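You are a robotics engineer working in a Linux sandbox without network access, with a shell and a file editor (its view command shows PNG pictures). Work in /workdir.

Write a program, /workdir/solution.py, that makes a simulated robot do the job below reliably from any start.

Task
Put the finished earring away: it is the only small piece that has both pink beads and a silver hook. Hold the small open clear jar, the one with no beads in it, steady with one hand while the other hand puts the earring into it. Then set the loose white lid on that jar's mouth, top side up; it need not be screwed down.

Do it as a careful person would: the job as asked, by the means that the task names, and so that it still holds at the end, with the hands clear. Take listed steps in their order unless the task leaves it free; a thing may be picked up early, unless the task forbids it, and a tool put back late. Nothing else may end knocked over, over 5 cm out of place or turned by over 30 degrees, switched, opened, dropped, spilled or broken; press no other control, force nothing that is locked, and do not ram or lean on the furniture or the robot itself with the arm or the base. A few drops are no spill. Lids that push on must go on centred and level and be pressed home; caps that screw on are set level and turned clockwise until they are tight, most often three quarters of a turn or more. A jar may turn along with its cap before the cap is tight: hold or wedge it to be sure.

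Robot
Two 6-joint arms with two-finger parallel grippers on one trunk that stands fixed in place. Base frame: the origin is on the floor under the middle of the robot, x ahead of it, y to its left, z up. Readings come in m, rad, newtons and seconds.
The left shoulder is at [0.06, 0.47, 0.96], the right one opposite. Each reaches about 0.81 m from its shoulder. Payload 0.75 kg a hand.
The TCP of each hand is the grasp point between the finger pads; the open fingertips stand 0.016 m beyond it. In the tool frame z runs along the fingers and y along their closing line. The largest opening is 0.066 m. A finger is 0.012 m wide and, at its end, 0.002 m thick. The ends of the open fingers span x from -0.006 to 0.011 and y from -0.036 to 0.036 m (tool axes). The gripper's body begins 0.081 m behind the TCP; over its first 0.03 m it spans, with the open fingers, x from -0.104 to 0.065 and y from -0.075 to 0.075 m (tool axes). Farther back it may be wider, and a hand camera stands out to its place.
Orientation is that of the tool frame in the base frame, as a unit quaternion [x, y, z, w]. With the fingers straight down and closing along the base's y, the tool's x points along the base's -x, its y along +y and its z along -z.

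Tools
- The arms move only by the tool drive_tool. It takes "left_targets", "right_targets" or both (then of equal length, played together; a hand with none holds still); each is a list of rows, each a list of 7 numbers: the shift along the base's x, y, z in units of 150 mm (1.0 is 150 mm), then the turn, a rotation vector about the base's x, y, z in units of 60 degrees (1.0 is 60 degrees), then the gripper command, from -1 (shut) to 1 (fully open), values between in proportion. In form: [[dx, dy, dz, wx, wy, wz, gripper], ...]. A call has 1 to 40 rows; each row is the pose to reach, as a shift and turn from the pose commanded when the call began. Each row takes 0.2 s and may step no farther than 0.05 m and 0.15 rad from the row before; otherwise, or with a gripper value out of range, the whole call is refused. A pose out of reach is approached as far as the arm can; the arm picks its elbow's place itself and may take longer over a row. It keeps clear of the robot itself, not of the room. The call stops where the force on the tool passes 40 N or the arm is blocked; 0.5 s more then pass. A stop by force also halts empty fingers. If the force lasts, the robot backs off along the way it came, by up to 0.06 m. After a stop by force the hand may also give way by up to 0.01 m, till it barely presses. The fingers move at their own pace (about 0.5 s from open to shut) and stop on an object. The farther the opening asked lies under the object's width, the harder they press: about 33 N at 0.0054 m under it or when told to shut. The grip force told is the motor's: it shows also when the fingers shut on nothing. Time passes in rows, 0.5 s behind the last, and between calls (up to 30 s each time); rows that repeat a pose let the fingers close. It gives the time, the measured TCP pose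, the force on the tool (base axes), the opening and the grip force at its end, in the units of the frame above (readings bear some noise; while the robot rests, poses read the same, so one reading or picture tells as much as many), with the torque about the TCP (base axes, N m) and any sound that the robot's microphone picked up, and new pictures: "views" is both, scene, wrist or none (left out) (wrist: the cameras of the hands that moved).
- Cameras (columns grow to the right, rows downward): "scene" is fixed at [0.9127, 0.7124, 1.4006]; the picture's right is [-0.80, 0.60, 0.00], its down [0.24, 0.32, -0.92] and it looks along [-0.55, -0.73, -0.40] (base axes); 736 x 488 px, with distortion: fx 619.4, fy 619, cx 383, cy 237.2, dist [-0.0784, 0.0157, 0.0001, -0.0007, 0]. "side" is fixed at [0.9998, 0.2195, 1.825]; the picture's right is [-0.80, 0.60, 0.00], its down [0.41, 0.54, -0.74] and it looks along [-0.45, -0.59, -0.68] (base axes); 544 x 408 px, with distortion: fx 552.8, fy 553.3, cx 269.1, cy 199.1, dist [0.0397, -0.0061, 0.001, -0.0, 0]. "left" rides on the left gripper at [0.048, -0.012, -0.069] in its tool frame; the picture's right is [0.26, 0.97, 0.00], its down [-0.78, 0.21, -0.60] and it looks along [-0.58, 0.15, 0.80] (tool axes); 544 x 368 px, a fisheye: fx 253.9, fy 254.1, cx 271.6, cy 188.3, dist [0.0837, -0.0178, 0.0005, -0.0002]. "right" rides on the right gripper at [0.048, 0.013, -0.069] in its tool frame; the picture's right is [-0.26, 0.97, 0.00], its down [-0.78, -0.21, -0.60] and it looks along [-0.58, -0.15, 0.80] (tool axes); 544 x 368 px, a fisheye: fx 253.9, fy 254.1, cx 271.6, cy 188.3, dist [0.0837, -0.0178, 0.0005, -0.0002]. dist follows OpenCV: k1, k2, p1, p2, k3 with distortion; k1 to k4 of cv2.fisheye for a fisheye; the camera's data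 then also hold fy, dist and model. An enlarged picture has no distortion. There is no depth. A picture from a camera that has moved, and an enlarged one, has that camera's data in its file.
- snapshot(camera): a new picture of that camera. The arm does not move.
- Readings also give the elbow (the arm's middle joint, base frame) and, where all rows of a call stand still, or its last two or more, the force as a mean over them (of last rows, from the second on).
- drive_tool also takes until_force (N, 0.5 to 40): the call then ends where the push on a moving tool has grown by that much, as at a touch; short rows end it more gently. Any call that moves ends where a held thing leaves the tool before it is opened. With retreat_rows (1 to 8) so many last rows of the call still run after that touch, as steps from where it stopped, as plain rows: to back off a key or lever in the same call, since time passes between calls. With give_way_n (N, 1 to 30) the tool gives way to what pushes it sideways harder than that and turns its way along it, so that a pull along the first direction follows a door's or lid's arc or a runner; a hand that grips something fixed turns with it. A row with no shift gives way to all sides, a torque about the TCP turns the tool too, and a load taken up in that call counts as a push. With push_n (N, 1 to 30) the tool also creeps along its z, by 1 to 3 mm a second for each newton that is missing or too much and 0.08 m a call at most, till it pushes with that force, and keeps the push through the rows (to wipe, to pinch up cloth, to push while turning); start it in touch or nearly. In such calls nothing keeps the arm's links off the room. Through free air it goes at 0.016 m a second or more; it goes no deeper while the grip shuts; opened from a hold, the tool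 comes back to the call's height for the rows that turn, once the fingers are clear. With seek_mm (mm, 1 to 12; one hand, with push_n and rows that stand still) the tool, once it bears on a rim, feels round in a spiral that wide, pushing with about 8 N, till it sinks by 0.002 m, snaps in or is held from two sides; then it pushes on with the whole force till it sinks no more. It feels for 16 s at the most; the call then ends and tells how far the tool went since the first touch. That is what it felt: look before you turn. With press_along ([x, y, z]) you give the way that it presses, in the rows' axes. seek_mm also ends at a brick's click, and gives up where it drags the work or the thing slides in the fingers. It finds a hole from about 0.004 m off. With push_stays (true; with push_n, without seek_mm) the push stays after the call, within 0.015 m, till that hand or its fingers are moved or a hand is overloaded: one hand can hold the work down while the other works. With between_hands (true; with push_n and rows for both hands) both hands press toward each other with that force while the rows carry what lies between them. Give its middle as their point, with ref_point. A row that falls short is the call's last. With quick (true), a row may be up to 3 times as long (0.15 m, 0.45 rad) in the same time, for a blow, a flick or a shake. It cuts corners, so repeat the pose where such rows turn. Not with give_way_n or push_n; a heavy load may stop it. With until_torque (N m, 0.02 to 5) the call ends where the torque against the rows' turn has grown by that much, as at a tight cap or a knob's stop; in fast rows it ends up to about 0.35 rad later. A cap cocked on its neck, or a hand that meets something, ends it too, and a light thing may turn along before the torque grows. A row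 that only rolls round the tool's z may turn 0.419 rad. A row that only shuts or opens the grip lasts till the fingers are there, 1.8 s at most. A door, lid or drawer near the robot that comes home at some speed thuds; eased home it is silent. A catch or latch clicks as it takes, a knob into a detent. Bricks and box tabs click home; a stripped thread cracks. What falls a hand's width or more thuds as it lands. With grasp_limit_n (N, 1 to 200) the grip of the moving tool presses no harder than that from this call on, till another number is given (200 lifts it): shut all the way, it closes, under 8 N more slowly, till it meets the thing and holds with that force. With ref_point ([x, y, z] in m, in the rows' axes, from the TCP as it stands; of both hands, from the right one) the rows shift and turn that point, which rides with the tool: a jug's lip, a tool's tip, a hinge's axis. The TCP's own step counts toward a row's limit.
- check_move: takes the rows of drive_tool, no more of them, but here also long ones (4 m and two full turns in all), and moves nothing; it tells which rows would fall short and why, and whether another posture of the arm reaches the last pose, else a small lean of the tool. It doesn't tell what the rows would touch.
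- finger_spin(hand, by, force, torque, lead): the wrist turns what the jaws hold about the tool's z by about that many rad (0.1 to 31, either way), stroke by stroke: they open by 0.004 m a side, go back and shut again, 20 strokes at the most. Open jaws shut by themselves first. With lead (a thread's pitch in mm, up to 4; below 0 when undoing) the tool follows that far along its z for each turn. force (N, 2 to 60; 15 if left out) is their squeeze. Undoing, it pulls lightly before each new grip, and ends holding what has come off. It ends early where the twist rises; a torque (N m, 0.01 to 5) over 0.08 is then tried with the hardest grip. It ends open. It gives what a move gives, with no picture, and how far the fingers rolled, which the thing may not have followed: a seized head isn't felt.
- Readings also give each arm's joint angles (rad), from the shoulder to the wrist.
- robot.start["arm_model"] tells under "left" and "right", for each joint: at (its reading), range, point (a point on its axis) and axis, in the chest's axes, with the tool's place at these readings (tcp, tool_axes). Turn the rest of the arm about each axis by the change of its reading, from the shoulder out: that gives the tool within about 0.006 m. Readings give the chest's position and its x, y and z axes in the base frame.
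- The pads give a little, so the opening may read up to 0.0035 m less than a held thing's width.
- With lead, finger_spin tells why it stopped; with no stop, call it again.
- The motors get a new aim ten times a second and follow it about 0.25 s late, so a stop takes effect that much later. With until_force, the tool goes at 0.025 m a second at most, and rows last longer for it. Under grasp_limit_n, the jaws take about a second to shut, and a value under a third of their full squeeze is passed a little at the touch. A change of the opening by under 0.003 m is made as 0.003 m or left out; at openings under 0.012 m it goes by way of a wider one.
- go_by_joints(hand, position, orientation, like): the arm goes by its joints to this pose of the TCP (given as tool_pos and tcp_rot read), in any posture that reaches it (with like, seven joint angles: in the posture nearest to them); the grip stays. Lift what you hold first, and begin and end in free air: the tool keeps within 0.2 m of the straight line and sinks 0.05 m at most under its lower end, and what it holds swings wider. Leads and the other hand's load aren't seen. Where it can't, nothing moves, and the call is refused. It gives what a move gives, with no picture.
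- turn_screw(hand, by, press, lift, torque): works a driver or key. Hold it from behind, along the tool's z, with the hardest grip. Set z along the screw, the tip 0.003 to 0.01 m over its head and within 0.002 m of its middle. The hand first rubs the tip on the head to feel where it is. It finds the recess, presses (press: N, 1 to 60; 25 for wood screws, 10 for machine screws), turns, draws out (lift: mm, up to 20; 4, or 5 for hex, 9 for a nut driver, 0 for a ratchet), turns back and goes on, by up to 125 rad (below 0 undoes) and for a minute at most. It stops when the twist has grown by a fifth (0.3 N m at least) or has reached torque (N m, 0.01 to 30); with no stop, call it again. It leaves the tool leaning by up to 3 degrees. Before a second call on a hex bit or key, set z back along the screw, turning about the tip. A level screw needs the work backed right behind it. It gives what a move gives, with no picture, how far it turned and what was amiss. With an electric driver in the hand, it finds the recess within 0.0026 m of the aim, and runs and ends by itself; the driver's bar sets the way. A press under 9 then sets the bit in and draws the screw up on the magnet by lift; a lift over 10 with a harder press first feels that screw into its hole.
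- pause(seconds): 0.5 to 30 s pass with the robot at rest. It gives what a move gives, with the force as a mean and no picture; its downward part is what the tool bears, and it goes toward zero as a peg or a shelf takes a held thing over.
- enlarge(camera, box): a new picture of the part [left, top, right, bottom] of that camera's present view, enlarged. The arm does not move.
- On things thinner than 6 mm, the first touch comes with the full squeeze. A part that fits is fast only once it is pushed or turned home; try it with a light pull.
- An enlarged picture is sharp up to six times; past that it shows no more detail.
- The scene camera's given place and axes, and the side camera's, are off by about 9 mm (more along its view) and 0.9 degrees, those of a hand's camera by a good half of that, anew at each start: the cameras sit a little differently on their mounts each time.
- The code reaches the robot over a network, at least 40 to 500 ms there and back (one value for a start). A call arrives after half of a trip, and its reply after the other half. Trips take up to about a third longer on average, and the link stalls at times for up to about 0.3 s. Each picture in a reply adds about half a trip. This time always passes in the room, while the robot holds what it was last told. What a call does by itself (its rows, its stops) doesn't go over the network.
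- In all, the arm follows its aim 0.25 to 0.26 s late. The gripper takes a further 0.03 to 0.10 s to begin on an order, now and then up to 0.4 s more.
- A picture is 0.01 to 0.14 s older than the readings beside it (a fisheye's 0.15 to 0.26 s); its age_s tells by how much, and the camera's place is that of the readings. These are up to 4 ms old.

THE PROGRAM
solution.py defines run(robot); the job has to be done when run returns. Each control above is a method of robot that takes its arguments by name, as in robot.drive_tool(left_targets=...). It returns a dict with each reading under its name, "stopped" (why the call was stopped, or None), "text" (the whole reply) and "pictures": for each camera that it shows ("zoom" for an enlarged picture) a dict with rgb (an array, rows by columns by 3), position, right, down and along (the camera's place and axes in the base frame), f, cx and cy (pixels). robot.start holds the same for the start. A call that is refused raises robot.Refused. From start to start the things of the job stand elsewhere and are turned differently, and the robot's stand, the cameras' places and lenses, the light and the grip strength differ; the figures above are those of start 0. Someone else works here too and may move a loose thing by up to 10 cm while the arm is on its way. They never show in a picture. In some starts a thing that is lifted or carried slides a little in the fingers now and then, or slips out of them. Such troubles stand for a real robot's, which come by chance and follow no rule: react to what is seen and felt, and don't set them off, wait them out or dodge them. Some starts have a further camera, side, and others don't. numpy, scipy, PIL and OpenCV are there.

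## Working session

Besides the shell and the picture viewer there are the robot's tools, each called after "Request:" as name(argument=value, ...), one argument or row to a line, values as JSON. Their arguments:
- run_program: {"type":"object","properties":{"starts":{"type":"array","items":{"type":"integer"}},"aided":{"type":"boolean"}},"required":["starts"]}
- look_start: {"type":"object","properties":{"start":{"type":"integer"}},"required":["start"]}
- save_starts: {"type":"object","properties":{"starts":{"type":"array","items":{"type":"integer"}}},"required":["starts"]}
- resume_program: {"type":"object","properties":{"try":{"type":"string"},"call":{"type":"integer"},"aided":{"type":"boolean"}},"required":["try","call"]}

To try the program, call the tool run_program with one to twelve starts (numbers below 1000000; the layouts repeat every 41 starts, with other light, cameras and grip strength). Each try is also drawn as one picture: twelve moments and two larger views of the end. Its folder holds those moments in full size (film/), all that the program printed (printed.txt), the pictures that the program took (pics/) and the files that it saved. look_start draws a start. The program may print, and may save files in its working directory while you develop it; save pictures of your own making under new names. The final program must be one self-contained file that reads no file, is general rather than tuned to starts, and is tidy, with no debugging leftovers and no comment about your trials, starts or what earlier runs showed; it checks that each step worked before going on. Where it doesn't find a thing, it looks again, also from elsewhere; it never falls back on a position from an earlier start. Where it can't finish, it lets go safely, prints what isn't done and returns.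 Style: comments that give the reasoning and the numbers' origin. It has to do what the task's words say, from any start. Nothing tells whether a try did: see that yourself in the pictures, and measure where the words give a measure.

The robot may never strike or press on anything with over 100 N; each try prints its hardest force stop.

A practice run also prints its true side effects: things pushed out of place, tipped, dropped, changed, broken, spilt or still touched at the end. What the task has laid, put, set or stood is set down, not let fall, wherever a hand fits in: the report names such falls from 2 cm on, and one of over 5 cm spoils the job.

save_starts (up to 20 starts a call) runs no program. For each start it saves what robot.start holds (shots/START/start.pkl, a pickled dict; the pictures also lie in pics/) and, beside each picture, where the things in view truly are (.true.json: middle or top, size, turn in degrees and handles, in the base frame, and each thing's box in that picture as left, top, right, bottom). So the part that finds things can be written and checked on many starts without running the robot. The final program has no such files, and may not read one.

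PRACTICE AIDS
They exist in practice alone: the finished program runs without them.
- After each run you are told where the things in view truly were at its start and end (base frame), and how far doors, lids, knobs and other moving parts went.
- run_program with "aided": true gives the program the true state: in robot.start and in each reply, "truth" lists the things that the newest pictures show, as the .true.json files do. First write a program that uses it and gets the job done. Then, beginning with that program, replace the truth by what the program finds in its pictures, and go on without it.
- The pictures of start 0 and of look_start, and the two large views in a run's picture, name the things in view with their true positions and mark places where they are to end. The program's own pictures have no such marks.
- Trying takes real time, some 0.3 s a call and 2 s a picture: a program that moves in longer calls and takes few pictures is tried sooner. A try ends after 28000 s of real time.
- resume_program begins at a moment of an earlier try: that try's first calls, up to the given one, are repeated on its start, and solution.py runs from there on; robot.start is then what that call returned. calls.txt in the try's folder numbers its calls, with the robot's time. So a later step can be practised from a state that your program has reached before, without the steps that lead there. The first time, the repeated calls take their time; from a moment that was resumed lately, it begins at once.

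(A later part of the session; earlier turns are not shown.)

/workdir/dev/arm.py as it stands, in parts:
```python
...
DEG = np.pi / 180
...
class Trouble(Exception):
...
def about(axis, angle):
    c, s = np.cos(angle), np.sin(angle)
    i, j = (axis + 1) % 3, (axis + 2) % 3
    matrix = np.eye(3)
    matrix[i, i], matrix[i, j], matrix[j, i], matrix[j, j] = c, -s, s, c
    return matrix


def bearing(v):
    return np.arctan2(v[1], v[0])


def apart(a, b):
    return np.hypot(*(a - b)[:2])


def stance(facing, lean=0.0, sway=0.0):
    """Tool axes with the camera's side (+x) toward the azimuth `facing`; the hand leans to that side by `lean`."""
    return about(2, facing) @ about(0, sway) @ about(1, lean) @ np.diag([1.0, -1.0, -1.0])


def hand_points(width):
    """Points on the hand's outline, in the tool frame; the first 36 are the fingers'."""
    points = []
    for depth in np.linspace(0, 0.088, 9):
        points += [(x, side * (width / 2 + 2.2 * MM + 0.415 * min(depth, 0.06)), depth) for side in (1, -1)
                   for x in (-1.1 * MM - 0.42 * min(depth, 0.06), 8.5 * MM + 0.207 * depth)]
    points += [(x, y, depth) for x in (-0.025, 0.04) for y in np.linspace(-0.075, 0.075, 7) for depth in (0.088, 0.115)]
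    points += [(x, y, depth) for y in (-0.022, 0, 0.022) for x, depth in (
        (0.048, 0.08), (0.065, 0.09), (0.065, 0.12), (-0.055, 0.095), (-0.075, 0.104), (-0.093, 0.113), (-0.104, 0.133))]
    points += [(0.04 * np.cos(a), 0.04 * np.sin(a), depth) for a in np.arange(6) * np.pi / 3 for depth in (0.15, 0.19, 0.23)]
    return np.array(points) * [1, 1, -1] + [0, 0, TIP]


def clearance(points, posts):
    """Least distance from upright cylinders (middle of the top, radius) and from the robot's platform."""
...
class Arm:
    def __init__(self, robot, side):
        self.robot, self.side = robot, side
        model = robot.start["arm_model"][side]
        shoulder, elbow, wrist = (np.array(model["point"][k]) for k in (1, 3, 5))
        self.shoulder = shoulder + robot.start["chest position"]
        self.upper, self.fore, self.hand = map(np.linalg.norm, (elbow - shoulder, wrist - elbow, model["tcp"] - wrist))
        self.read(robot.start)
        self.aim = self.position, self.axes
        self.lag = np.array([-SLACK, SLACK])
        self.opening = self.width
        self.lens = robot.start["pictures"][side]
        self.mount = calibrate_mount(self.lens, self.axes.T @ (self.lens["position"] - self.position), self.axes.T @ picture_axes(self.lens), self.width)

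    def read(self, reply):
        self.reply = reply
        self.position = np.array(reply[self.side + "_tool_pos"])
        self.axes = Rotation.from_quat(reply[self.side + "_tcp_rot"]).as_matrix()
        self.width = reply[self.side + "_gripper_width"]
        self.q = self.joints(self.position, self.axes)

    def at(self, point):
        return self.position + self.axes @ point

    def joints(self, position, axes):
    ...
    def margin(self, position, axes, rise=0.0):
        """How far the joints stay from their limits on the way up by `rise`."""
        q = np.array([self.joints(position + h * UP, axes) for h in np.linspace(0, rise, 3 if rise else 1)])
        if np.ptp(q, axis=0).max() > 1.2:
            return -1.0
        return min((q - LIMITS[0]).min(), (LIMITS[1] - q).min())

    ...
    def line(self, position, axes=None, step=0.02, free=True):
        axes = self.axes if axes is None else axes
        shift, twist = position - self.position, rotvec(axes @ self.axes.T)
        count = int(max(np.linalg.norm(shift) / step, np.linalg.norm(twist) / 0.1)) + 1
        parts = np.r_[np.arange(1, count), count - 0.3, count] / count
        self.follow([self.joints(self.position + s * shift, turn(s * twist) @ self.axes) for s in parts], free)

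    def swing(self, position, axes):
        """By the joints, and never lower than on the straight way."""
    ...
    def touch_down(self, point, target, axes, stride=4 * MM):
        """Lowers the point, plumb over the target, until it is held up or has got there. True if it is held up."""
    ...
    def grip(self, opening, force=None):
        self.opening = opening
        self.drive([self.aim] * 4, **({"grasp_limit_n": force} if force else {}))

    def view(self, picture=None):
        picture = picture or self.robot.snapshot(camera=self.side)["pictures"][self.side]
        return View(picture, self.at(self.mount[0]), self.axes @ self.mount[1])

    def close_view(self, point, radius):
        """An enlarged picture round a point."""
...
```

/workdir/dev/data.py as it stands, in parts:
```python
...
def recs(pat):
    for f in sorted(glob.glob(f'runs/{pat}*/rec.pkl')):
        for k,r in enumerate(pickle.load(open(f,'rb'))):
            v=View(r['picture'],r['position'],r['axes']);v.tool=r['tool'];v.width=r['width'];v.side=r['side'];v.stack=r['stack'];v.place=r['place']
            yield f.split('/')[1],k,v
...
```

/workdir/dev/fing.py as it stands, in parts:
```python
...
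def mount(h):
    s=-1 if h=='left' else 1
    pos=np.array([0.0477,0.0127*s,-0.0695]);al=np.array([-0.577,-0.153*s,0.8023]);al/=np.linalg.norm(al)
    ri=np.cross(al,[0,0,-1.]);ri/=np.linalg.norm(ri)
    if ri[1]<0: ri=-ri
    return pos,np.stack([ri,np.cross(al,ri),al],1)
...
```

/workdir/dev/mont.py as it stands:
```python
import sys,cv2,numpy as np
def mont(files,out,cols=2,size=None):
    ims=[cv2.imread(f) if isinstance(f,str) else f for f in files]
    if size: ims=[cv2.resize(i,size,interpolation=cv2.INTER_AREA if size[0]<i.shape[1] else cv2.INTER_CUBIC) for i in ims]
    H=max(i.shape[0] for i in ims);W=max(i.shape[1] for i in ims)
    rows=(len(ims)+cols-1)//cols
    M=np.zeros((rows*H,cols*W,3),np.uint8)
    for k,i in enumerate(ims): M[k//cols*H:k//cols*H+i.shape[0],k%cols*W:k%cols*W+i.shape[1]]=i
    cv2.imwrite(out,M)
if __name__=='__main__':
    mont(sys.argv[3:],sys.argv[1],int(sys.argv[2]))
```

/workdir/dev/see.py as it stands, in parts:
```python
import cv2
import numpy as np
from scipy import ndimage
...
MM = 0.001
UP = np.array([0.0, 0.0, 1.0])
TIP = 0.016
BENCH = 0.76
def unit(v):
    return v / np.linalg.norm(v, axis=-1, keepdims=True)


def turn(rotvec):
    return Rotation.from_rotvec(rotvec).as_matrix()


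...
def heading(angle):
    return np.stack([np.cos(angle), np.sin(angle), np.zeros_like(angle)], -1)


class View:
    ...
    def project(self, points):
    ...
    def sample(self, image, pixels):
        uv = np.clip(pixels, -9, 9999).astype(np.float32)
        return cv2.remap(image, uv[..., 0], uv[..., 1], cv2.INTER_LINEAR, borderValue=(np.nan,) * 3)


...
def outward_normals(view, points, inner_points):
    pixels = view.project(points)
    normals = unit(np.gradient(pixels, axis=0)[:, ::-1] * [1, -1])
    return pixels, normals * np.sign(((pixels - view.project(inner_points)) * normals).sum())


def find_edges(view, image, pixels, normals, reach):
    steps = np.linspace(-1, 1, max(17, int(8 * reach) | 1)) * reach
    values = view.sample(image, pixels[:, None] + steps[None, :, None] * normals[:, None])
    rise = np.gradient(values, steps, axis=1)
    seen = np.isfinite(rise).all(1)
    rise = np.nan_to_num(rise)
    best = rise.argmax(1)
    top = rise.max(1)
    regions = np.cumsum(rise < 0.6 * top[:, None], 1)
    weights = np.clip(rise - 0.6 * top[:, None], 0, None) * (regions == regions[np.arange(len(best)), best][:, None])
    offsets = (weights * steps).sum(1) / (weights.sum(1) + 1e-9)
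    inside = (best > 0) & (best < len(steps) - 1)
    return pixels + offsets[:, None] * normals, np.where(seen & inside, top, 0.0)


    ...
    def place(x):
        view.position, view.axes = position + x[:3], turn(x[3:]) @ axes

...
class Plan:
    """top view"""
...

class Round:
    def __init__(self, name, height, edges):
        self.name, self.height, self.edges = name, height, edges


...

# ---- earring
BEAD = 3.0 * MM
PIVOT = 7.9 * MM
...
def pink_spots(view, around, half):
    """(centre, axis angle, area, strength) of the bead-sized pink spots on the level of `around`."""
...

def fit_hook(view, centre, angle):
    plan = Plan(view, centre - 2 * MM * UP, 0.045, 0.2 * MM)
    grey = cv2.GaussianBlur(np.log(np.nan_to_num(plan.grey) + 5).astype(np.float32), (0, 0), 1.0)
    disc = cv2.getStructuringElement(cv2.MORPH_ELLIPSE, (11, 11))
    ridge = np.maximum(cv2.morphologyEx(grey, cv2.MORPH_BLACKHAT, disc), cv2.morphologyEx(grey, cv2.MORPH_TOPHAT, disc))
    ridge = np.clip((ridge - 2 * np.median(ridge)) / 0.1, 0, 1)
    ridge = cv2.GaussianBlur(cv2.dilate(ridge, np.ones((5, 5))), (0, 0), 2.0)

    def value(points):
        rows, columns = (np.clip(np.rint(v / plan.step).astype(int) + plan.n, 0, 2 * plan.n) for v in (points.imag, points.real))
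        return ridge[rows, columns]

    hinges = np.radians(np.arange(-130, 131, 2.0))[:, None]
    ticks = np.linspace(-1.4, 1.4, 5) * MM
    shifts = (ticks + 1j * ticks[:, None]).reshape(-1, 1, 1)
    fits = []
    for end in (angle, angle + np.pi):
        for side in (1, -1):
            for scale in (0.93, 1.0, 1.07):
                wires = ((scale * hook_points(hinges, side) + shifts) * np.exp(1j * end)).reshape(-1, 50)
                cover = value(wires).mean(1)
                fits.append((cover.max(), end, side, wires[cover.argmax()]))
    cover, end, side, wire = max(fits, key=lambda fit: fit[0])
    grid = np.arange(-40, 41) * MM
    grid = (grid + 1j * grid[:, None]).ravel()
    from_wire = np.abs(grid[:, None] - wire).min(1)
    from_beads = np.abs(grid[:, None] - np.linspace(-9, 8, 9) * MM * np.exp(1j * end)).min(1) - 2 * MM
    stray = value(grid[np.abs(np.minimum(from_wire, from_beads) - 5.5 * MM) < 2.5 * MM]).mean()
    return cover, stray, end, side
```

View /workdir/v/a.png

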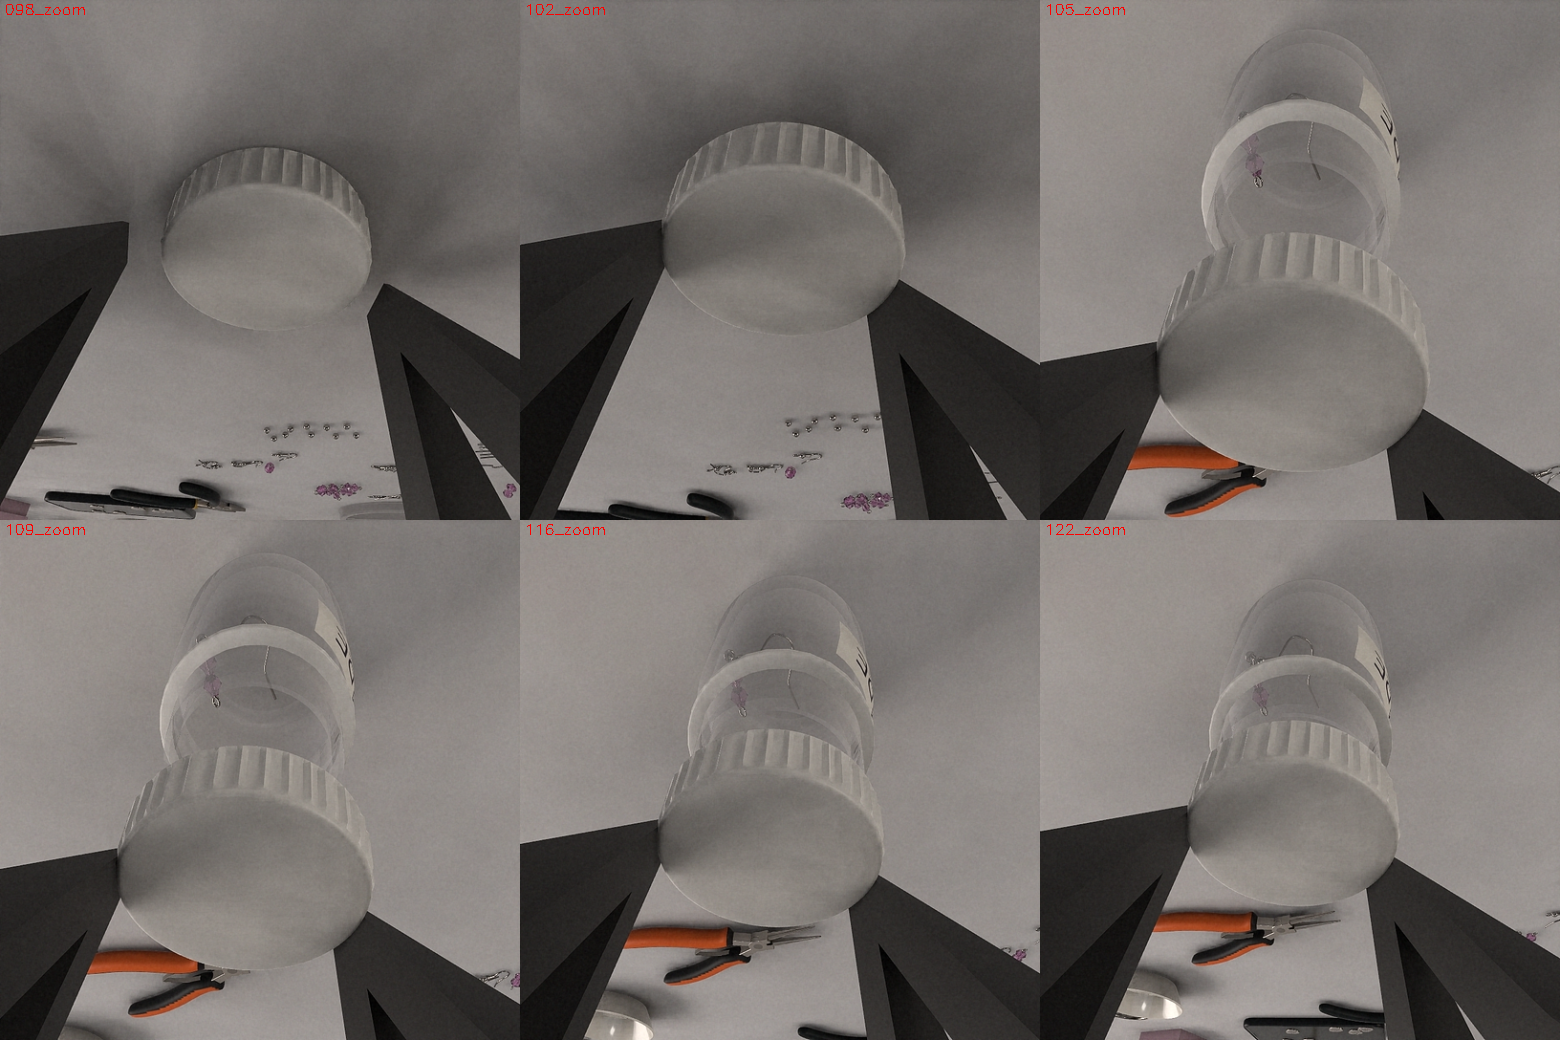

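```bash
cd /workdir && python - <<'E'
s=open('dev/see.py').read()
a=s.index("class Round:");b=s.index("# ---- earring")
s=s[:a]+'''Edge = namedtuple("Edge", "radius height rounding sign near_only")
Round = namedtuple("Round", "name height edges")
JAR = Round("jar", 45.6 * MM, [Edge(21.2 * MM, -1.15 * MM, 1.15 * MM, -1, False), Edge(19.5 * MM, 0, 0, 1, False)])
LID = Round("lid", 12 * MM, [Edge(21.3 * MM, -1 * MM, 0.8 * MM, -1, False)])
SHADED_LID = Round("lid", 12 * MM, [Edge(21.3 * MM, -1 * MM, 0.8 * MM, 0, False), Edge(22.2 * MM, -12 * MM, 0, 0, True)])
ANGLES = np.arange(90) * 2 * np.pi / 90


def spokes(axis):
    first = unit(np.cross([0, 1, 0], axis))
    return np.cos(ANGLES)[:, None] * first + np.sin(ANGLES)[:, None] * np.cross(axis, first)


def cylinder(top, axis, radius, length):
    rim = top + radius * spokes(axis)
    return np.vstack([rim, rim - length * axis])


def log_image(view, hidden=()):
    """Log brightness, with NaN on the black fingers and behind the convex bodies in `hidden`."""
    size = max(3, int(view.f[0] / 60) | 1)
    dark = (view.grey < 0.45 * np.percentile(view.grey, 80)).astype(np.uint8)
    dark = cv2.dilate(cv2.morphologyEx(dark, cv2.MORPH_OPEN, np.ones((size, size))), np.ones((size + 2, size + 2)))
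    for points in hidden:
        cv2.fillConvexPoly(dark, cv2.convexHull(np.clip(view.project(points), -5000, 5000).astype(np.int32)), 1)
    smooth = cv2.GaussianBlur(view.grey, (0, 0), max(0.6, view.f[0] / 600))
    return np.where(dark == 0, np.log(smooth + 5), np.nan).astype(np.float32)


def round_candidates(view, image, thing, around, half, count):
    step = 1.0 * MM if half > 0.1 else 0.5 * MM
    plan = Plan(view, around, half, step)
    gy, gx = map(np.nan_to_num, np.gradient(cv2.GaussianBlur(view.sample(image, view.project(plan.points)), (0, 0), 0.7)))
    norm = np.hypot(gx, gy) + 0.012 * step / MM
    gx, gy = gx / norm, gy / norm
    reach = int(0.03 / step)
    y, x = np.mgrid[-reach:reach + 1, -reach:reach + 1] * step
    r = np.hypot(x, y) + 1e-9
    scores = []
    scales = (0.86, 0.93, 1.0, 1.07, 1.15)
    for scale in scales:
        kernel = 0
        for edge in thing.edges:
            band = np.exp(-0.5 * ((r - scale * (edge.radius + edge.rounding)) / (0.8 * MM)) ** 2)
            kernel = kernel + edge.sign * band / band.sum() / len(thing.edges)
        scores.append(cv2.filter2D(gx, -1, (kernel * x / r).astype(np.float32)) + cv2.filter2D(gy, -1, (kernel * y / r).astype(np.float32)))
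    score, which = np.max(scores, 0), np.argmax(scores, 0)
    rows, columns = np.nonzero((score == ndimage.maximum_filter(score, int(0.012 / step))) & (score > 0.04))
    order = np.argsort(-score[rows, columns])[:count]
    return [(view.position + (plan.points[rows[k], columns[k]] - view.position) / scales[which[rows[k], columns[k]]], score[rows[k], columns[k]]) for k in order]


Fit = namedtuple("Fit", "centre axis quality seen debug")


def fit_round(view, image, thing, centre, axis=UP, tilt_doubt=0.05, pinned=np.zeros(3)):
    rays = spokes(axis)
    frame = np.array([rays[0], np.cross(axis, rays[0])])
    near = rays @ unit(view.position - centre) > 0.15
    used = np.concatenate([near | (not edge.near_only) for edge in thing.edges])

    def circles(x):
        tilt = turn(x[3:] @ frame)
        return [x[:3] + (edge.radius * rays + edge.height * axis) @ tilt.T for edge in thing.edges]

    x = np.r_[centre, 0, 0]
    for reach in (2.5 * MM, 1.6 * MM, 1.0 * MM, 0.8 * MM):
        parts = []
        for points, edge in zip(circles(x), thing.edges):
            pixels, outward = outward_normals(view, points, points.mean(0))
            across = unit(np.cross(np.gradient(points, axis=0), points - view.position))
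            scale = np.abs(((view.project(points + 0.1 * MM * across) - pixels) * outward).sum(1)) / (0.1 * MM)
            shift = outward * (edge.rounding * scale)[:, None]
            found, rise = find_edges(view, image, pixels + shift, outward, max(1.5, reach * scale.mean()), edge.sign)
            parts.append((found - shift, outward, rise * scale * MM, scale))
        found, normals, strength, scales = (np.concatenate(part)[used] for part in zip(*parts))
        seen, strength = np.isfinite(strength), np.nan_to_num(strength)
        weight = np.clip(strength / max(np.percentile(strength, 75), 0.02), 0, 1)
        start = x

        def gaps(x):
            return ((view.project(np.vstack(circles(x))[used]) - found) * normals).sum(1) / scales

        def misfit(x):
            held = (x[:3] - centre) @ pinned / (0.1 * MM), np.cross(x[3:] @ frame, axis) @ pinned / 0.003
            return np.r_[weight * np.arcsinh(gaps(x) / (reach / 5)) / 2, x[3:] / tilt_doubt, (x[:3] - start[:3]) / 0.02, held]
        x = least_squares(misfit, x, x_scale=0.01, loss="soft_l1", f_scale=0.5, max_nfev=12).x
    agree = (np.abs(gaps(x)) < max(0.3 * MM, 0.5 / scales.mean())) * np.clip(strength / 0.03, 0, 1)
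    return Fit(x[:3], turn(x[3:] @ frame) @ axis, agree.sum() / max(seen.sum(), 0.6 * len(seen)), seen.mean(), (found, agree, view.project(np.vstack(circles(x))[used])))


'''+s[b:]
s=s.replace("import cv2\n","from collections import namedtuple\n\nimport cv2\n")
s=s.replace("def find_edges(view, image, pixels, normals, reach):","def find_edges(view, image, pixels, normals, reach, sign=1):")
s=s.replace("""    rise = np.nan_to_num(rise)
""","""    rise = np.nan_to_num(sign * rise if sign else np.abs(rise))
""")
s=s.replace("np.where(seen & inside, top, 0.0)","np.where(seen, top * inside, np.nan)")
open('dev/see.py','w').write(s)
E
cat > dev/t12.py <<'E'
from data import *
from mont import mont
import sys
ims=[]
def draw(im,f,k=2):
    found,agree,model=f.debug
    for p in model: cv2.circle(im,tuple(np.rint((p+0.5)*k-0.5).astype(int)),0,(255,0,0),-1)
    for p,a in zip(found,agree): cv2.circle(im,tuple(np.rint((p+0.5)*k-0.5).astype(int)),1,(0,200,0) if a>0.3 else (0,0,255),-1)
for run,k,v in recs(sys.argv[1]):
    p,Rt=v.tool
    if v.stack[1]=='pick_lid' and v.width>0.05: top=Rt.T@(v.place['lid']-p)*[1,0,1];ax=Rt.T@UP;ax[1]=0;ax=unit(ax);print('pre',top*1000,ax)
    if v.stack[1] in('pick_lid','set_lid') and v.width<0.05:
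        img=log_image(v)
        F=[fit_round(v,img,SHADED_LID,p+Rt@(top+np.array([dx,0,dz])*MM),Rt@ax,0.1,Rt[:,1]) for dx,dz in((0,0),(3,0),(-3,0),(0,3),(0,-3))]
        f=max(F,key=lambda f:f.quality)
        print(run,k,'lid',(Rt.T@(f.centre-p)*1000).round(1),np.degrees(np.arcsin((Rt.T@f.axis)[:2])).round(1),[round(float(g.quality),2) for g in F])
        g=np.clip((v.grey-np.median(v.grey))*4+128,0,255).astype(np.uint8);im=cv2.resize(cv2.cvtColor(g,8),None,fx=2,fy=2,interpolation=cv2.INTER_CUBIC);draw(im,f)
        if v.stack[1]=='set_lid':
            img=log_image(v,[cylinder(f.centre+MM*f.axis,f.axis,23.5*MM,14*MM)])
            F=[fit_round(v,img,JAR,c) for c,sc in round_candidates(v,img,JAR,v.place['jar'],0.05,3)]
            r=max(F,key=lambda f:f.quality);draw(im,r)
            print('     ring',(r.centre*1000).round(1),np.degrees(r.axis[:2]).round(1),round(r.seen,2),[round(float(g.quality),2) for g in F],'lid-ring',((f.centre-r.centre)*1000).round(1),np.degrees(f.axis[:2]).round(1))
        ims.append(im[100:1050,200:900])
mont([ims[0],ims[1],ims[-1]],'v/a.png',3,(560,760))
E
python dev/t12.py 013_start21
```

```text
pre [7.0022 0.     7.182 ] [-0.3426  0.     -0.9395]
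013_start21 28 lid [ 7.8 -0.   7.2] [-20.8   0. ] [0.66, 0.68, 0.73, 0.65, 0.66]
013_start21 29 lid [7.6 0.  7.7] [-20.4  -0. ] [0.75, 0.74, 0.73, 0.73, 0.74]
     ring [464.9 103.9 808.7] [1.2 1. ] 0.59 [0.9, 0.39, 0.41] lid-ring [ 0.8  1.2 54.9] [ 0.4 -0.9]
013_start21 30 lid [7.7 0.  7.9] [-19.8  -0. ] [0.67, 0.71, 0.67, 0.68, 0.67]
     ring [464.3 104.  808.5] [1.3 1.3] 0.57 [0.86, 0.46, 0.35] lid-ring [ 1.7 -0.2 48.8] [-0.2  0.1]
013_start21 31 lid [7.7 0.  7.8] [-19.7  -0. ] [0.69, 0.61, 0.53, 0.69, 0.58]
     ring [464.1 104.6 809.1] [0.5 0.6] 0.47 [0.56, 0.49, 0.46] lid-ring [ 2.  -1.1 34.1] [-0.2  0.3]
013_start21 32 lid [7.7 0.  7.8] [-19.8  -0. ] [0.72, 0.7, 0.52, 0.72, 0.53]
     ring [462.1 106.8 815. ] [-1.8 -3.7] 0.45 [0.5, 0.4, 0.22] lid-ring [ 4.7 -3.6 21.9] [-0.4  0.4]
```

View /workdir/v/a.png

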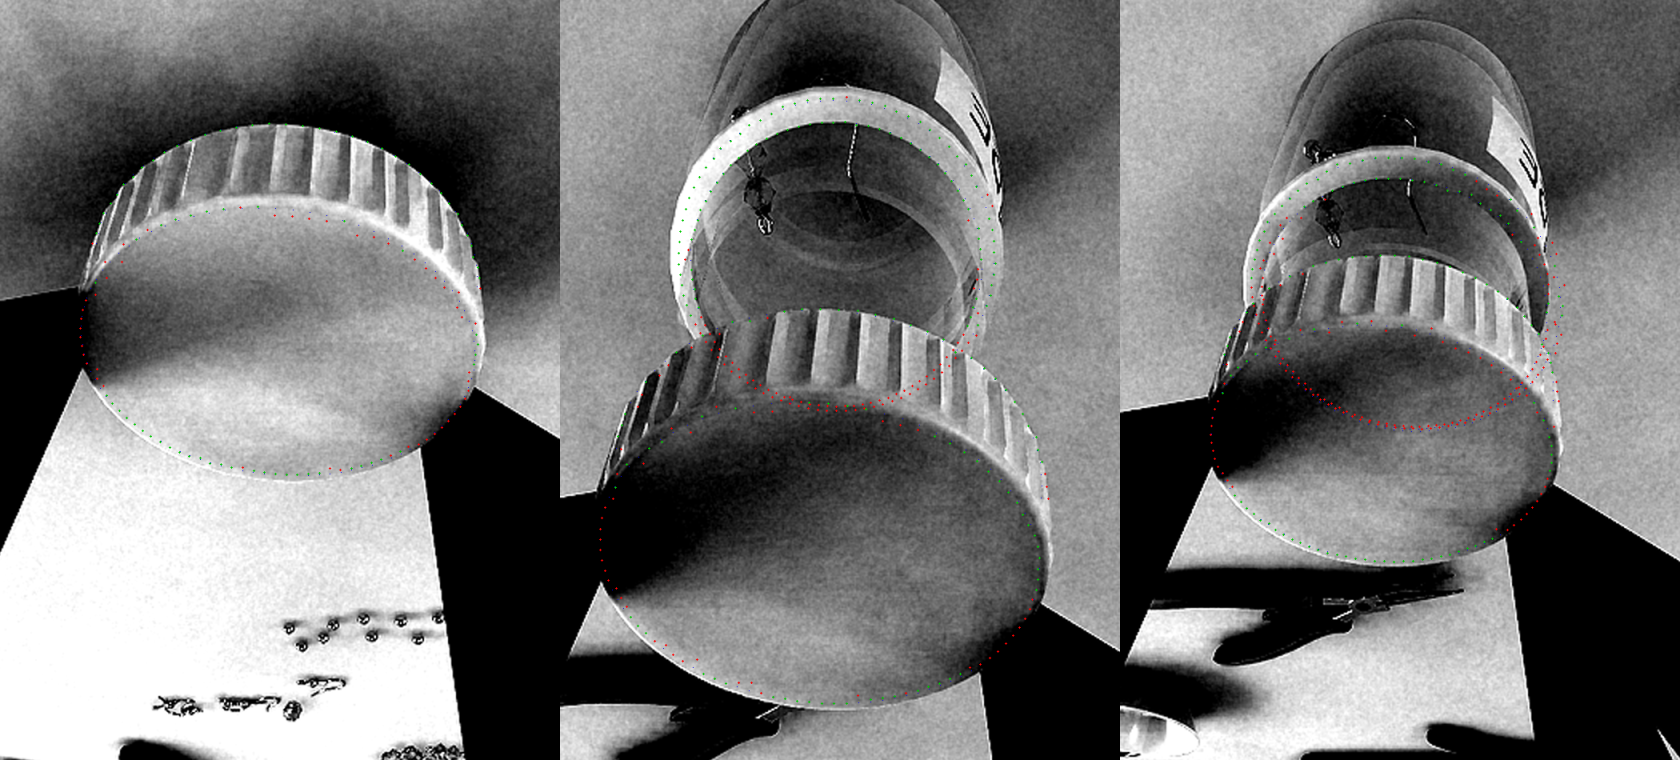

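```bash
cd /workdir && python - <<'E'
s=open('dev/see.py').read()
s=s.replace('''LID = Round("lid"''','''SHADED_JAR = Round("jar", JAR.height, [edge._replace(sign=0) for edge in JAR.edges])
LID = Round("lid"''',1)
s=s.replace("def fit_round(view, image, thing, centre, axis=UP, tilt_doubt=0.05, pinned=np.zeros(3)):","def fit_round(view, image, thing, centre, axis=UP, tilt_doubt=0.05, pinned=np.zeros(3), search=2.5 * MM):")
s=s.replace("for reach in (2.5 * MM, 1.6 * MM, 1.0 * MM, 0.8 * MM):","for reach in np.geomspace(search, 0.8 * MM, 4):")
s=s.replace("def fit_hook(view, centre, angle):","def fit_hook(view, centre, angle, hidden=()):")
s=s.replace('''    ridge = cv2.GaussianBlur(cv2.dilate(ridge''','''    ridge *= np.isfinite(view.sample(log_image(view, hidden), view.project(plan.points)))
    ridge = cv2.GaussianBlur(cv2.dilate(ridge''')
open('dev/see.py','w').write(s)
s=open('dev/arm.py').read()
s=s.replace("        self.opening = self.width\n","        self.opening, self.load = self.width, None\n")
s=s.replace("def hand_points(width):","def finger_points(width, depths):\n    return np.array([(x, side * (width / 2 + 2.2 * MM + 0.415 * min(depth, 0.06)), TIP - depth) for depth in depths for side in (1, -1)\n                     for x in (-1.1 * MM - 0.42 * min(depth, 0.06), 8.5 * MM + 0.207 * depth)])\n\n\ndef hand_points(width):")
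a=s.index("    points = []\n    for depth in np.linspace");b=s.index("    points += [(x, y, depth) for x in (-0.025")
s=s[:a]+"    points = []\n"+s[b:]
s=s.replace("    return np.array(points) * [1, 1, -1] + [0, 0, TIP]","    return np.vstack([finger_points(width, np.linspace(0, 0.088, 9)), np.array(points) * [1, 1, -1] + [0, 0, TIP]])")
open('dev/arm.py','w').write(s)
E
cat > dev/job.py <<'E'
from arm import *

JAR_TOP = 58 * MM
NECK = JAR_TOP - JAR.height
MOUTH = 17 * MM
TIPS = np.array([3.7 * MM, 0, TIP])
CARRY = BENCH + 0.105
HEIGHTS = {"jar": JAR.height, "lid": LID.height, "earring": BEAD}


def note(*a):
    print(*[np.round(x * 1000, 1) if isinstance(x, np.ndarray) else round(float(x), 3) if isinstance(x, (float, np.floating)) else x for x in a])


def level(v):
    return unit(v * [1, 1, 0])


def on_level(view, point, height):
    return view.position + (point - view.position) * (height - view.position[2]) / (point - view.position)[2]


def find_rounds(view, thing, around, half, count=3, hidden=(), depth=0.025):
    """(likeness, fit) of the best matches, the best first."""
    image = log_image(view, hidden)
    fits = [(score, fit_round(view, image, thing, centre)) for centre, score in round_candidates(view, image, thing, around, half, count)]
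    return sorted([(score * fit.quality, fit) for score, fit in fits if abs(fit.centre[2] - around[2]) < depth], key=lambda match: -match[0])


def sightings(view):
    """For each thing, (likeness, place) of what looks like it in a wide picture."""
    middle = on_level(view, view.position + view.axes @ [0, -0.3, 1], BENCH)
    jars, lids = ([(likeness, on_level(view, fit.centre, BENCH + thing.height)) for likeness, fit in
                   find_rounds(view, thing, middle + thing.height * UP, 0.3, 7, depth=0.045)] for thing in (JAR, LID))
    spots = pink_spots(view, middle + BEAD * UP, 0.3)
    return {
        "jar": [(v, p) for v, p in jars if v > 0.09 and not any(w > 0.5 and apart(p, q) < 0.04 for w, q in lids)],
        "lid": [(v, p) for v, p in lids if v > 0.25 and not any(w > 0.2 and apart(p, q) < 0.04 for w, q in jars)],
        "earring": [(np.exp(-abs(np.log(area * strength / 5.3e-6))) / sum(apart(centre, s[0]) < 0.1 for s in spots), centre)
                    for centre, _, area, strength in spots if area * strength > 2e-6]}


def best(options):
    options = [o for o in options if np.isfinite(o[0])]
    if not options:
        raise Trouble("no pose in reach")
    return min(options, key=lambda o: o[0])[1:]


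def shortfall(value, wanted, least):
    """A cost: 0 from the wanted value up, 1 at the least one, infinite below."""
    return np.inf if value < least else (max(0, wanted - value) / (wanted - least)) ** 2


def deepest(axes, pivot):
    """Where, from the middle of the jar's rim, the fingertips get lowest with the opened fingers clear of the neck."""
    fingers = (finger_points(0.011, np.arange(0, 0.04, 0.002)) - TIPS) @ axes.T
    way = level(axes[:, 2] + 0.01 * axes[:, 0])
    for depth in np.arange(14, -8, -1) * MM:
        options = []
        for shift in np.arange(-8, 9) * MM:
            points = fingers + shift * way - depth * UP
            inward = MOUTH - np.hypot(points[:, 0], points[:, 1])
            gap = np.where(points[:, 2] < 0, inward, np.hypot(np.maximum(inward, 0), points[:, 2])).min()
            if gap > 2.5 * MM and apart(pivot, -shift * way) < 9 * MM:
                options.append((-gap, shift * way - depth * UP))
        if options:
            return best(options)[0]
    return 8 * MM * UP - pivot * [1, 1, 0]


class Job:
    def __init__(self, robot):
        self.arms = [Arm(robot, "left"), Arm(robot, "right")]
        self.hints = {name: [] for name in HEIGHTS}
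        self.place = {}
        for arm in self.arms:
            self.observe(arm.view(arm.lens))

    def nearest(self, point):
        return min(self.arms, key=lambda arm: (arm.load is not None, apart(arm.shoulder, point)))

    def other(self, arm):
        return self.arms[arm is self.arms[0]]

    def posts(self, *names):
        return [(self.place[n] + (NECK * UP if n == "jar" else 0), 23 * MM) for n in names if n in self.place]

    # ---- getting about
    def rise(self, arm, height=CARRY):
        if arm.at(TIPS)[2] < height - 0.008:
            arm.line(arm.position + (height - arm.at(TIPS)[2]) * UP)

    def travel(self, arm, position, axes):
        self.rise(arm)
        arm.swing(position, axes)

    def park(self, arm):
        outward = np.sign(arm.shoulder[1])
        position = arm.shoulder + [0.27, -0.08 * outward, 0.06]
        if np.linalg.norm(arm.position - position) > 0.05:
            self.travel(arm, position, stance(np.pi - 0.3 * outward))

    def hover(self, arm, point, aside=0):
        """Puts the point into the part of the camera's picture that the fingers leave free."""
        offset = arm.mount[0] + 0.2 * unit(np.array([-0.15, 0, 1]))
        options = []
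        for lean in range(0, 60, 5):
            for facing in range(-90, 120, 30):
                axes = stance(bearing(arm.shoulder - point) + facing * DEG, lean * DEG)
                position = point - axes @ offset
                position[2] = max(position[2], CARRY + TIP)
                options.append((lean / 30 + abs(facing - aside) / 90 + shortfall(arm.margin(position, axes), 0.2, 0.03), position, axes))
        pose = best(options)
        self.park(self.other(arm))
        if not arm.load:
            arm.opening = 0.066
        self.travel(arm, *pose)

    # ---- looking
    def observe(self, view):
        seen = sightings(view)
        for name, found in seen.items():
            note(' observe', name, *[x for f in found[:4] for x in f])
            self.hints[name] += [(likeness, p) for likeness, p in found if min(apart(arm.shoulder, p) for arm in self.arms) < 0.7]
        return seen

    def measure_round(self, arm, thing, guess):
        fits = find_rounds(arm.close_view(guess, 0.055), thing, guess, 0.06)
        note(' measure', arm.side, thing.name, *[x for v, f in fits[:1] for x in (f.centre, f.axis, f.quality, v)], [round(float(f.quality), 2) for _, f in fits[1:]])
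        if not fits or fits[0][1].quality < 0.55:
            raise Trouble(f"the {thing.name} is not where it was")
        self.place[thing.name] = fits[0][1].centre
        return fits[0][1]

    def measure_earring(self, arm, guess, strict=False):
        view = arm.close_view(guess, 0.05)
        hidden = [cylinder(top, UP, radius + MM, top[2] - BENCH) for top, radius in self.posts("jar")] if strict else ()
        fits = []
        for centre, angle, _, _ in pink_spots(view, guess, 0.03):
            cover, stray, direction, side = fit_hook(view, centre, angle, hidden)
            note(' measure earring', centre, cover, stray, direction, side)
            fits.append((2.5 * stray * strict - cover, centre, direction, side))
        if not fits or min(fit[0] for fit in fits) > (-0.62 if strict else -0.4):
            raise Trouble("no pink beads on a hook here")
        self.place["earring"], direction, side = best(fits)
        return self.place["earring"], direction, side

    def confirm(self, name, guess):
        arm = self.nearest(guess)
        for _ in range(3):
            self.hover(arm, guess)
            near = [(apart(p, guess) - 0.1 * likeness, p) for likeness, p in self.observe(arm.view())[name] if apart(p, guess) < 0.13]
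            seen = best(near)[0] if near else guess
            if apart(seen, guess) < 0.035:
                break
            guess = seen
        if name == "earring":
            return self.measure_earring(arm, seen, strict=True)
        return self.measure_round(arm, JAR if name == "jar" else LID, seen)

    def surveys(self):
        for lean in (0, 20):
            for angle in (50, 10, -30, -65):
                for arm in self.arms[::-1]:
                    way = -np.sign(arm.shoulder[1]) * angle * DEG
                    if not arm.load:
                        yield arm, arm.shoulder + 0.42 * heading(way) + 0.04 * UP, stance(way + np.pi, lean * DEG)

    def find(self, name):
        """Looks closely at the likeliest place; where that fails, surveys the bench from one pose after another."""
        if name in self.place:
            self.hints[name] = [(9, np.r_[self.place.pop(name)[:2], BENCH + HEIGHTS[name]])]
        tried = []
        for survey in [None, *self.surveys()]:
            if survey:
                arm, position, axes = survey
                self.park(self.other(arm))
                arm.opening = 0.066
                self.travel(arm, position, axes)
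                self.observe(arm.view())
            for _ in range(2):
                hints = [(-likeness, p) for likeness, p in self.hints[name] if all(apart(p, q) > 0.03 for q in tried)]
                if hints:
                    tried += best(hints)
                    with suppress(Trouble):
                        return self.confirm(name, tried[-1])
        raise Trouble(f"the {name} was not found")

    # ---- the earring
    def plan_pick(self, arm, centre, direction):
        outline = hand_points(0.018)
        options = []
        for flip, lean, skew, sway in product((0, 1), range(-20, 35, 5), (0, 12, -12, 24, -24), (0, 10, -10)):
            tilt = lean * DEG * (1 if flip else -1)
            axes = stance(direction + flip * np.pi + skew * DEG, tilt, sway * DEG)
            point = TIPS + [np.clip(tilt / (25 * DEG), -1, 1) * 3.8 * MM, 0, 0]
            position = centre - BEAD * UP - axes @ point
            cost = ((25 - lean) / 40) ** 2 + 0.3 * flip + (skew / 20) ** 2 + (sway / 10) ** 2
            cost += shortfall(arm.margin(position, axes, 0.1), 0.2, 0.03)
            cost += 3 * shortfall(clearance(position + outline @ axes.T, self.posts("jar", "lid")), 0.015, 0.002)
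            options.append((cost, axes, point, (flip, lean, skew, sway, round(float(cost), 2))))
        note('pick plan', best(options)[2])
        return best(options)[:2]

    def pick_earring(self):
        centre, planned, side = self.find("earring")
        arm = self.nearest(centre)
        axes, point = self.plan_pick(arm, centre, planned)
        arm.opening = 0.018
        self.travel(arm, centre + 0.1 * UP - axes @ point, axes)
        for height in (0.035, 0.008):
            centre, direction, side = self.measure_earring(arm, centre)
            arm.place(point, centre + height * UP, about(2, direction - planned) @ axes, 2 * MM)
        centre, direction, side = self.measure_earring(arm, centre)
        for _ in range(4):
            grasp = about(2, direction - planned) @ axes
            if not arm.touch_down(point, centre - 0.025 * UP, grasp):
                raise Trouble("the bench was not felt")
            centre, direction, side = self.measure_earring(arm, np.r_[centre[:2], arm.at(point)[2] + BEAD])
            off = about(2, -direction) @ (centre - arm.at(point))
            note(' floor', arm.at(point), off)
            if abs(off[0]) < 1.6 * MM and abs(off[1]) < 3.5 * MM:
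                break
            arm.line(arm.position + 0.008 * UP)
            arm.place(point, centre + 0.005 * UP, grasp)
        arm.grip(0, 12)
        note(' width', arm.width)
        arm.take("earring", 3 * MM, 8 * MM)
        pivot = point + arm.axes.T @ (BEAD * UP + PIVOT * heading(direction))
        along, across = (arm.axes.T @ heading(direction + angle) for angle in (0, -side * np.pi / 2))
        self.rise(arm)
        return arm, pivot, along, across

    def step_aside(self, arm):
        spot = arm.at(TIPS)
        outward = np.sign(arm.shoulder[1])
        spot[1] = outward * max(outward * spot[1], outward * self.place["jar"][1] + 0.2)
        stances = [stance(bearing(arm.shoulder - spot), lean * DEG) for lean in range(0, 50, 5)]
        axes, = best([(k / 4 + shortfall(arm.margin(spot - a @ TIPS, a), 0.3, 0.03), a) for k, a in enumerate(stances)])
        self.travel(arm, spot - axes @ TIPS, axes)

    def hold_jar(self, holder):
        point = TIPS - [0, 0, 7 * MM]
        ring = self.place["jar"]
        outline = hand_points(0.066)
        options = []
        for aside, lean in product(range(-80, 85, 10), (50, 55, 60)):
            axes = stance(bearing(holder.shoulder - ring) + aside * DEG, lean * DEG)
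            position = ring - 0.022 * UP - axes @ point
            cost = ((lean - 55) / 10) ** 2 + (aside / 60) ** 2 + shortfall(holder.margin(position, axes, 0.08), 0.25, 0.03)
            cost += 2 * shortfall(clearance(position + outline @ axes.T, self.posts("lid")), 0.025, 0.005)
            cost += 2 * shortfall(axes[:, 2] @ level(self.other(holder).shoulder - ring), 0.5, -0.3)
            options.append((cost, axes, (aside, lean, round(float(cost), 2))))
        axes, plan = best(options)
        note('hold plan', plan)
        back = -level(axes[:, 2])
        holder.opening = 0.066
        self.travel(holder, ring + 0.06 * UP + 0.025 * back - axes @ point, axes)
        for offset in (0.025 * UP + 0.015 * back, -0.022 * UP):
            ring = self.measure_round(holder, JAR, ring).centre
            holder.place(point, ring + offset, axes, 1.5 * MM)
        holder.grip(0, 8)
        note(' held', holder.width)
        holder.take("jar", 0.040, 0.049)

    def insert(self, arm, pivot, along, across):
        ring, holder = self.place["jar"], self.other(arm)
        other = holder.position + hand_points(0.046) @ holder.axes.T
        outline = hand_points(0.008)
        options = []
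        for facing, lean in product(range(0, 360, 10), range(-45, 50, 5)):
            axes = stance(facing * DEG, lean * DEG)
            position = ring + 0.006 * UP - axes @ TIPS
            steep = np.arcsin(-(axes @ along)[2])
            cost = (lean / 30) ** 2 + shortfall(arm.margin(position, axes, 0.06), 0.2, 0.03) + shortfall(steep, 45 * DEG, 10 * DEG)
            if np.isfinite(cost):
                points = position + outline @ axes.T
                gap = np.linalg.norm(points[16:, None] - other[None], axis=2).min()
                cost += 2 * shortfall(gap, 0.04, 0.015) + shortfall(clearance(points, []), 0.03, 0.01)
                options.append((cost, axes, (facing, lean, round(steep / DEG), round(float(gap), 3), round(float(cost), 2))))
        axes, plan = best(options)
        note('insert plan', plan)
        hook = pivot + 4.5 * MM * across
        self.travel(arm, ring + 0.06 * UP + 0.04 * level(arm.shoulder - ring) - axes @ hook, axes)
        arm.line(ring + 0.058 * UP - axes @ hook, axes)
        ring = self.measure_round(arm, JAR, ring).centre
        arm.place(hook, ring + (NECK + 0.031) * UP, axes)
        fit = self.measure_round(arm, JAR, ring)
        arm.place(hook, fit.centre + (NECK + 0.029) * fit.axis, axes)
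        arm.place(hook, fit.centre + (NECK + 0.008) * fit.axis, axes, 2 * MM, step=0.006)
        end = deepest(axes, axes @ (pivot - TIPS))
        note(' deepest', end)
        arm.place(TIPS, fit.centre + NECK * fit.axis + end + MM * axes @ across, axes, 2 * MM, 2, 0.005)
        note(' at', arm.at(TIPS) - fit.centre - NECK * fit.axis)
        holder.view()
        arm.release(0.011)
        arm.line(arm.position + 0.05 * UP)

    def earring_in_jar(self):
        for aside in (0, 60):
            fit = self.find("jar") if not aside else None
            arm = self.nearest(self.place["jar"])
            if aside:
                self.hover(arm, self.place["jar"], aside)
                fit = self.measure_round(arm, JAR, self.place["jar"])
            floor = fit.centre - (JAR.height - 6 * MM) * fit.axis
            spots = pink_spots(arm.close_view(floor, 0.04), floor, 0.035)
            note(' in jar', *[x for s in spots for x in (s[0] - floor, s[2] * s[3] * 1e6)])
            if any(apart(centre, floor) < 22 * MM for centre, *_ in spots):
                return True
        return False

    def stow_earring(self):
        arm, *grasp = self.pick_earring()
        self.step_aside(arm)
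        holder = self.other(arm)
        try:
            self.hold_jar(holder)
        except Trouble as trouble:
            print(trouble)
            self.let_go(holder)
            self.find("jar")
            self.hold_jar(holder)
        self.insert(arm, *grasp)
        self.park(arm)

    # ---- the lid
    def plan_lid(self, arm):
        lid, ring = self.place["lid"], self.place["jar"]
        outline = hand_points(0.06)
        options = []
        for lean in range(15, 50, 5):
            picks, sets = [], []
            for facing in range(0, 360, 10):
                axes = stance(facing * DEG, lean * DEG)
                for target, rise, found in ((lid - 0.006 * UP, 0.09, picks), (ring + 0.008 * UP, 0.05, sets)):
                    position = target - axes @ TIPS
                    cost = shortfall(arm.margin(position, axes, rise), 0.35, 0.03) + 0.15 * np.abs(arm.joints(position, axes)[[3, 5]]).sum()
                    if found is picks and apart(lid, ring) > 0.02:
                        cost += 3 * shortfall(clearance(position + outline @ axes.T, self.posts("jar")), 0.02, 0.003)
                    found.append((cost, facing))
            options.append((min(picks)[0] + min(sets)[0] + ((lean - 28) / 25) ** 2, lean, min(picks)[1], min(sets)[1]))
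        note('lid plan', best(options))
        lean, pick, put = np.array(best(options)) * DEG
        return stance(pick, lean), stance(put, lean)

    def pick_lid(self, arm, axes):
        point = TIPS + [4.8 * MM, 0, 0]
        lid = self.place["lid"]
        arm.opening = 0.062
        self.travel(arm, np.r_[lid[:2], max(CARRY, lid[2] + 0.06)] - axes @ point, axes)
        for height in (0.025, -0.009):
            lid = self.measure_round(arm, LID, lid).centre
            arm.place(point, lid + height * UP - 0.002 * level(axes[:, 0]), axes)
        top, axis = arm.axes.T @ (lid - arm.position) * [1, 0, 1], unit(arm.axes[2] * [1, 0, 1])
        arm.grip(0, 12)
        note(' lid width', arm.width, top, axis)
        arm.take("lid", 0.040, 0.049)
        self.rise(arm, max(CARRY, lid[2] + 0.04))
        return top, axis

    def lid_in_hand(self, arm, view, top, axis):
        image = log_image(view)
        fits = [fit_round(view, image, SHADED_LID, arm.at(top + shift), arm.axes @ axis, 0.1, arm.axes[:, 1])
                for shift in np.array([[0, 0, 0], [4, 0, 0], [-4, 0, 0], [0, 0, 4], [0, 0, -4]]) * MM]
        fit = max(fits, key=lambda fit: fit.quality)
        note(' in hand', arm.axes.T @ (fit.centre - arm.position), arm.axes.T @ fit.axis, [round(float(f.quality), 2) for f in fits])
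        if fit.quality < 0.45:
            raise Trouble("the lid has shifted in the fingers")
        return arm.axes.T @ (fit.centre - arm.position), arm.axes.T @ fit.axis

    def set_lid(self, arm, axes, top, axis):
        ring, upright = self.place["jar"], UP
        self.travel(arm, ring + 0.065 * UP - axes @ top, axes)
        for height in (0.045, 0.03, 0.028):
            view = arm.close_view((ring + arm.at(top)) / 2, 0.052)
            top, axis = self.lid_in_hand(arm, view, top, axis)
            hidden = [cylinder(arm.at(top + MM * axis), arm.axes @ axis, 23.5 * MM, 14 * MM)]
            if height > 0.029:
                fits = find_rounds(view, JAR, ring, 0.05, hidden=hidden)
                if not fits or fits[0][1].quality < 0.5:
                    raise Trouble("the jar is not where it was")
                ring, upright = fits[0][1][:2]
                note(' ring', ring, upright, fits[0][1].quality)
                axes = turn(np.cross(axes @ axis, upright)) @ axes
            else:
                fit = fit_round(view, log_image(view, hidden), SHADED_JAR, ring, upright, 0.005, search=1.5 * MM)
                note(' ring', fit.centre, fit.axis, fit.quality)
                if fit.quality > 0.6 and np.linalg.norm(fit.centre - ring) < 3 * MM:
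                    ring = fit.centre
            arm.place(top, ring + height * upright + OFFSET, axes, 0.7 * MM if height < 0.029 else 1.5 * MM, 5)
            note(' off', arm.at(top) - ring - height * upright)
        self.place["jar"] = ring
        held = arm.touch_down(top, ring + 0.015 * upright + OFFSET - 0.012 * UP, axes, 3 * MM)
        note(' down', held, arm.at(top) - ring - 0.015 * upright * [1, 1, 0])
        arm.close_view(ring, 0.05)
        arm.release(0.06)
        arm.line(arm.position + 0.03 * UP)
        view = arm.close_view(ring, 0.05)
        fits = find_rounds(view, LID, ring + 0.015 * UP, 0.04)
        note(' after', *[x for v, f in fits[:1] for x in (f.centre - ring, f.axis, f.quality)])

    def close_jar(self):
        self.find("lid")
        arm = self.nearest(self.place["lid"])
        pick, put = self.plan_lid(arm)
        self.set_lid(arm, put, *self.pick_lid(arm, pick))

    def let_go(self, arm):
        if arm.load == "jar":
            arm.release(0.066)
            arm.line(arm.position + 0.07 * UP - 0.02 * level(arm.axes[:, 2]))
        self.rise(arm)


OFFSET = np.zeros(3)


def run(robot):
    job = Job(robot)
    job.find("jar")
    job.find("lid")
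    job.stow_earring()
    for arm in job.arms:
        job.let_go(arm)
    note('IN JAR', job.earring_in_jar())
    job.close_jar()
    for arm in job.arms:
        job.park(arm)
E
python - <<'E'
s=open('/workdir/dev/arm.py').read()
s=s.replace('''    def view(self, picture=None):''','''    def take(self, name, least, most):
        if not least < self.width < most:
            self.grip(min(0.066, most + 0.012))
            raise Trouble(f"the {name} is not in the fingers")
        self.load = name

    def release(self, opening):
        self.load = None
        self.grip(opening)

    def view(self, picture=None):''')
open('/workdir/dev/arm.py','w').write(s)
s=open('/workdir/dev/see.py').read()
s=s.replace("from collections import namedtuple\n","from collections import namedtuple\nfrom contextlib import suppress\nfrom itertools import product\n")
open('/workdir/dev/see.py','w').write(s)
E
```

```text
(no output)
```

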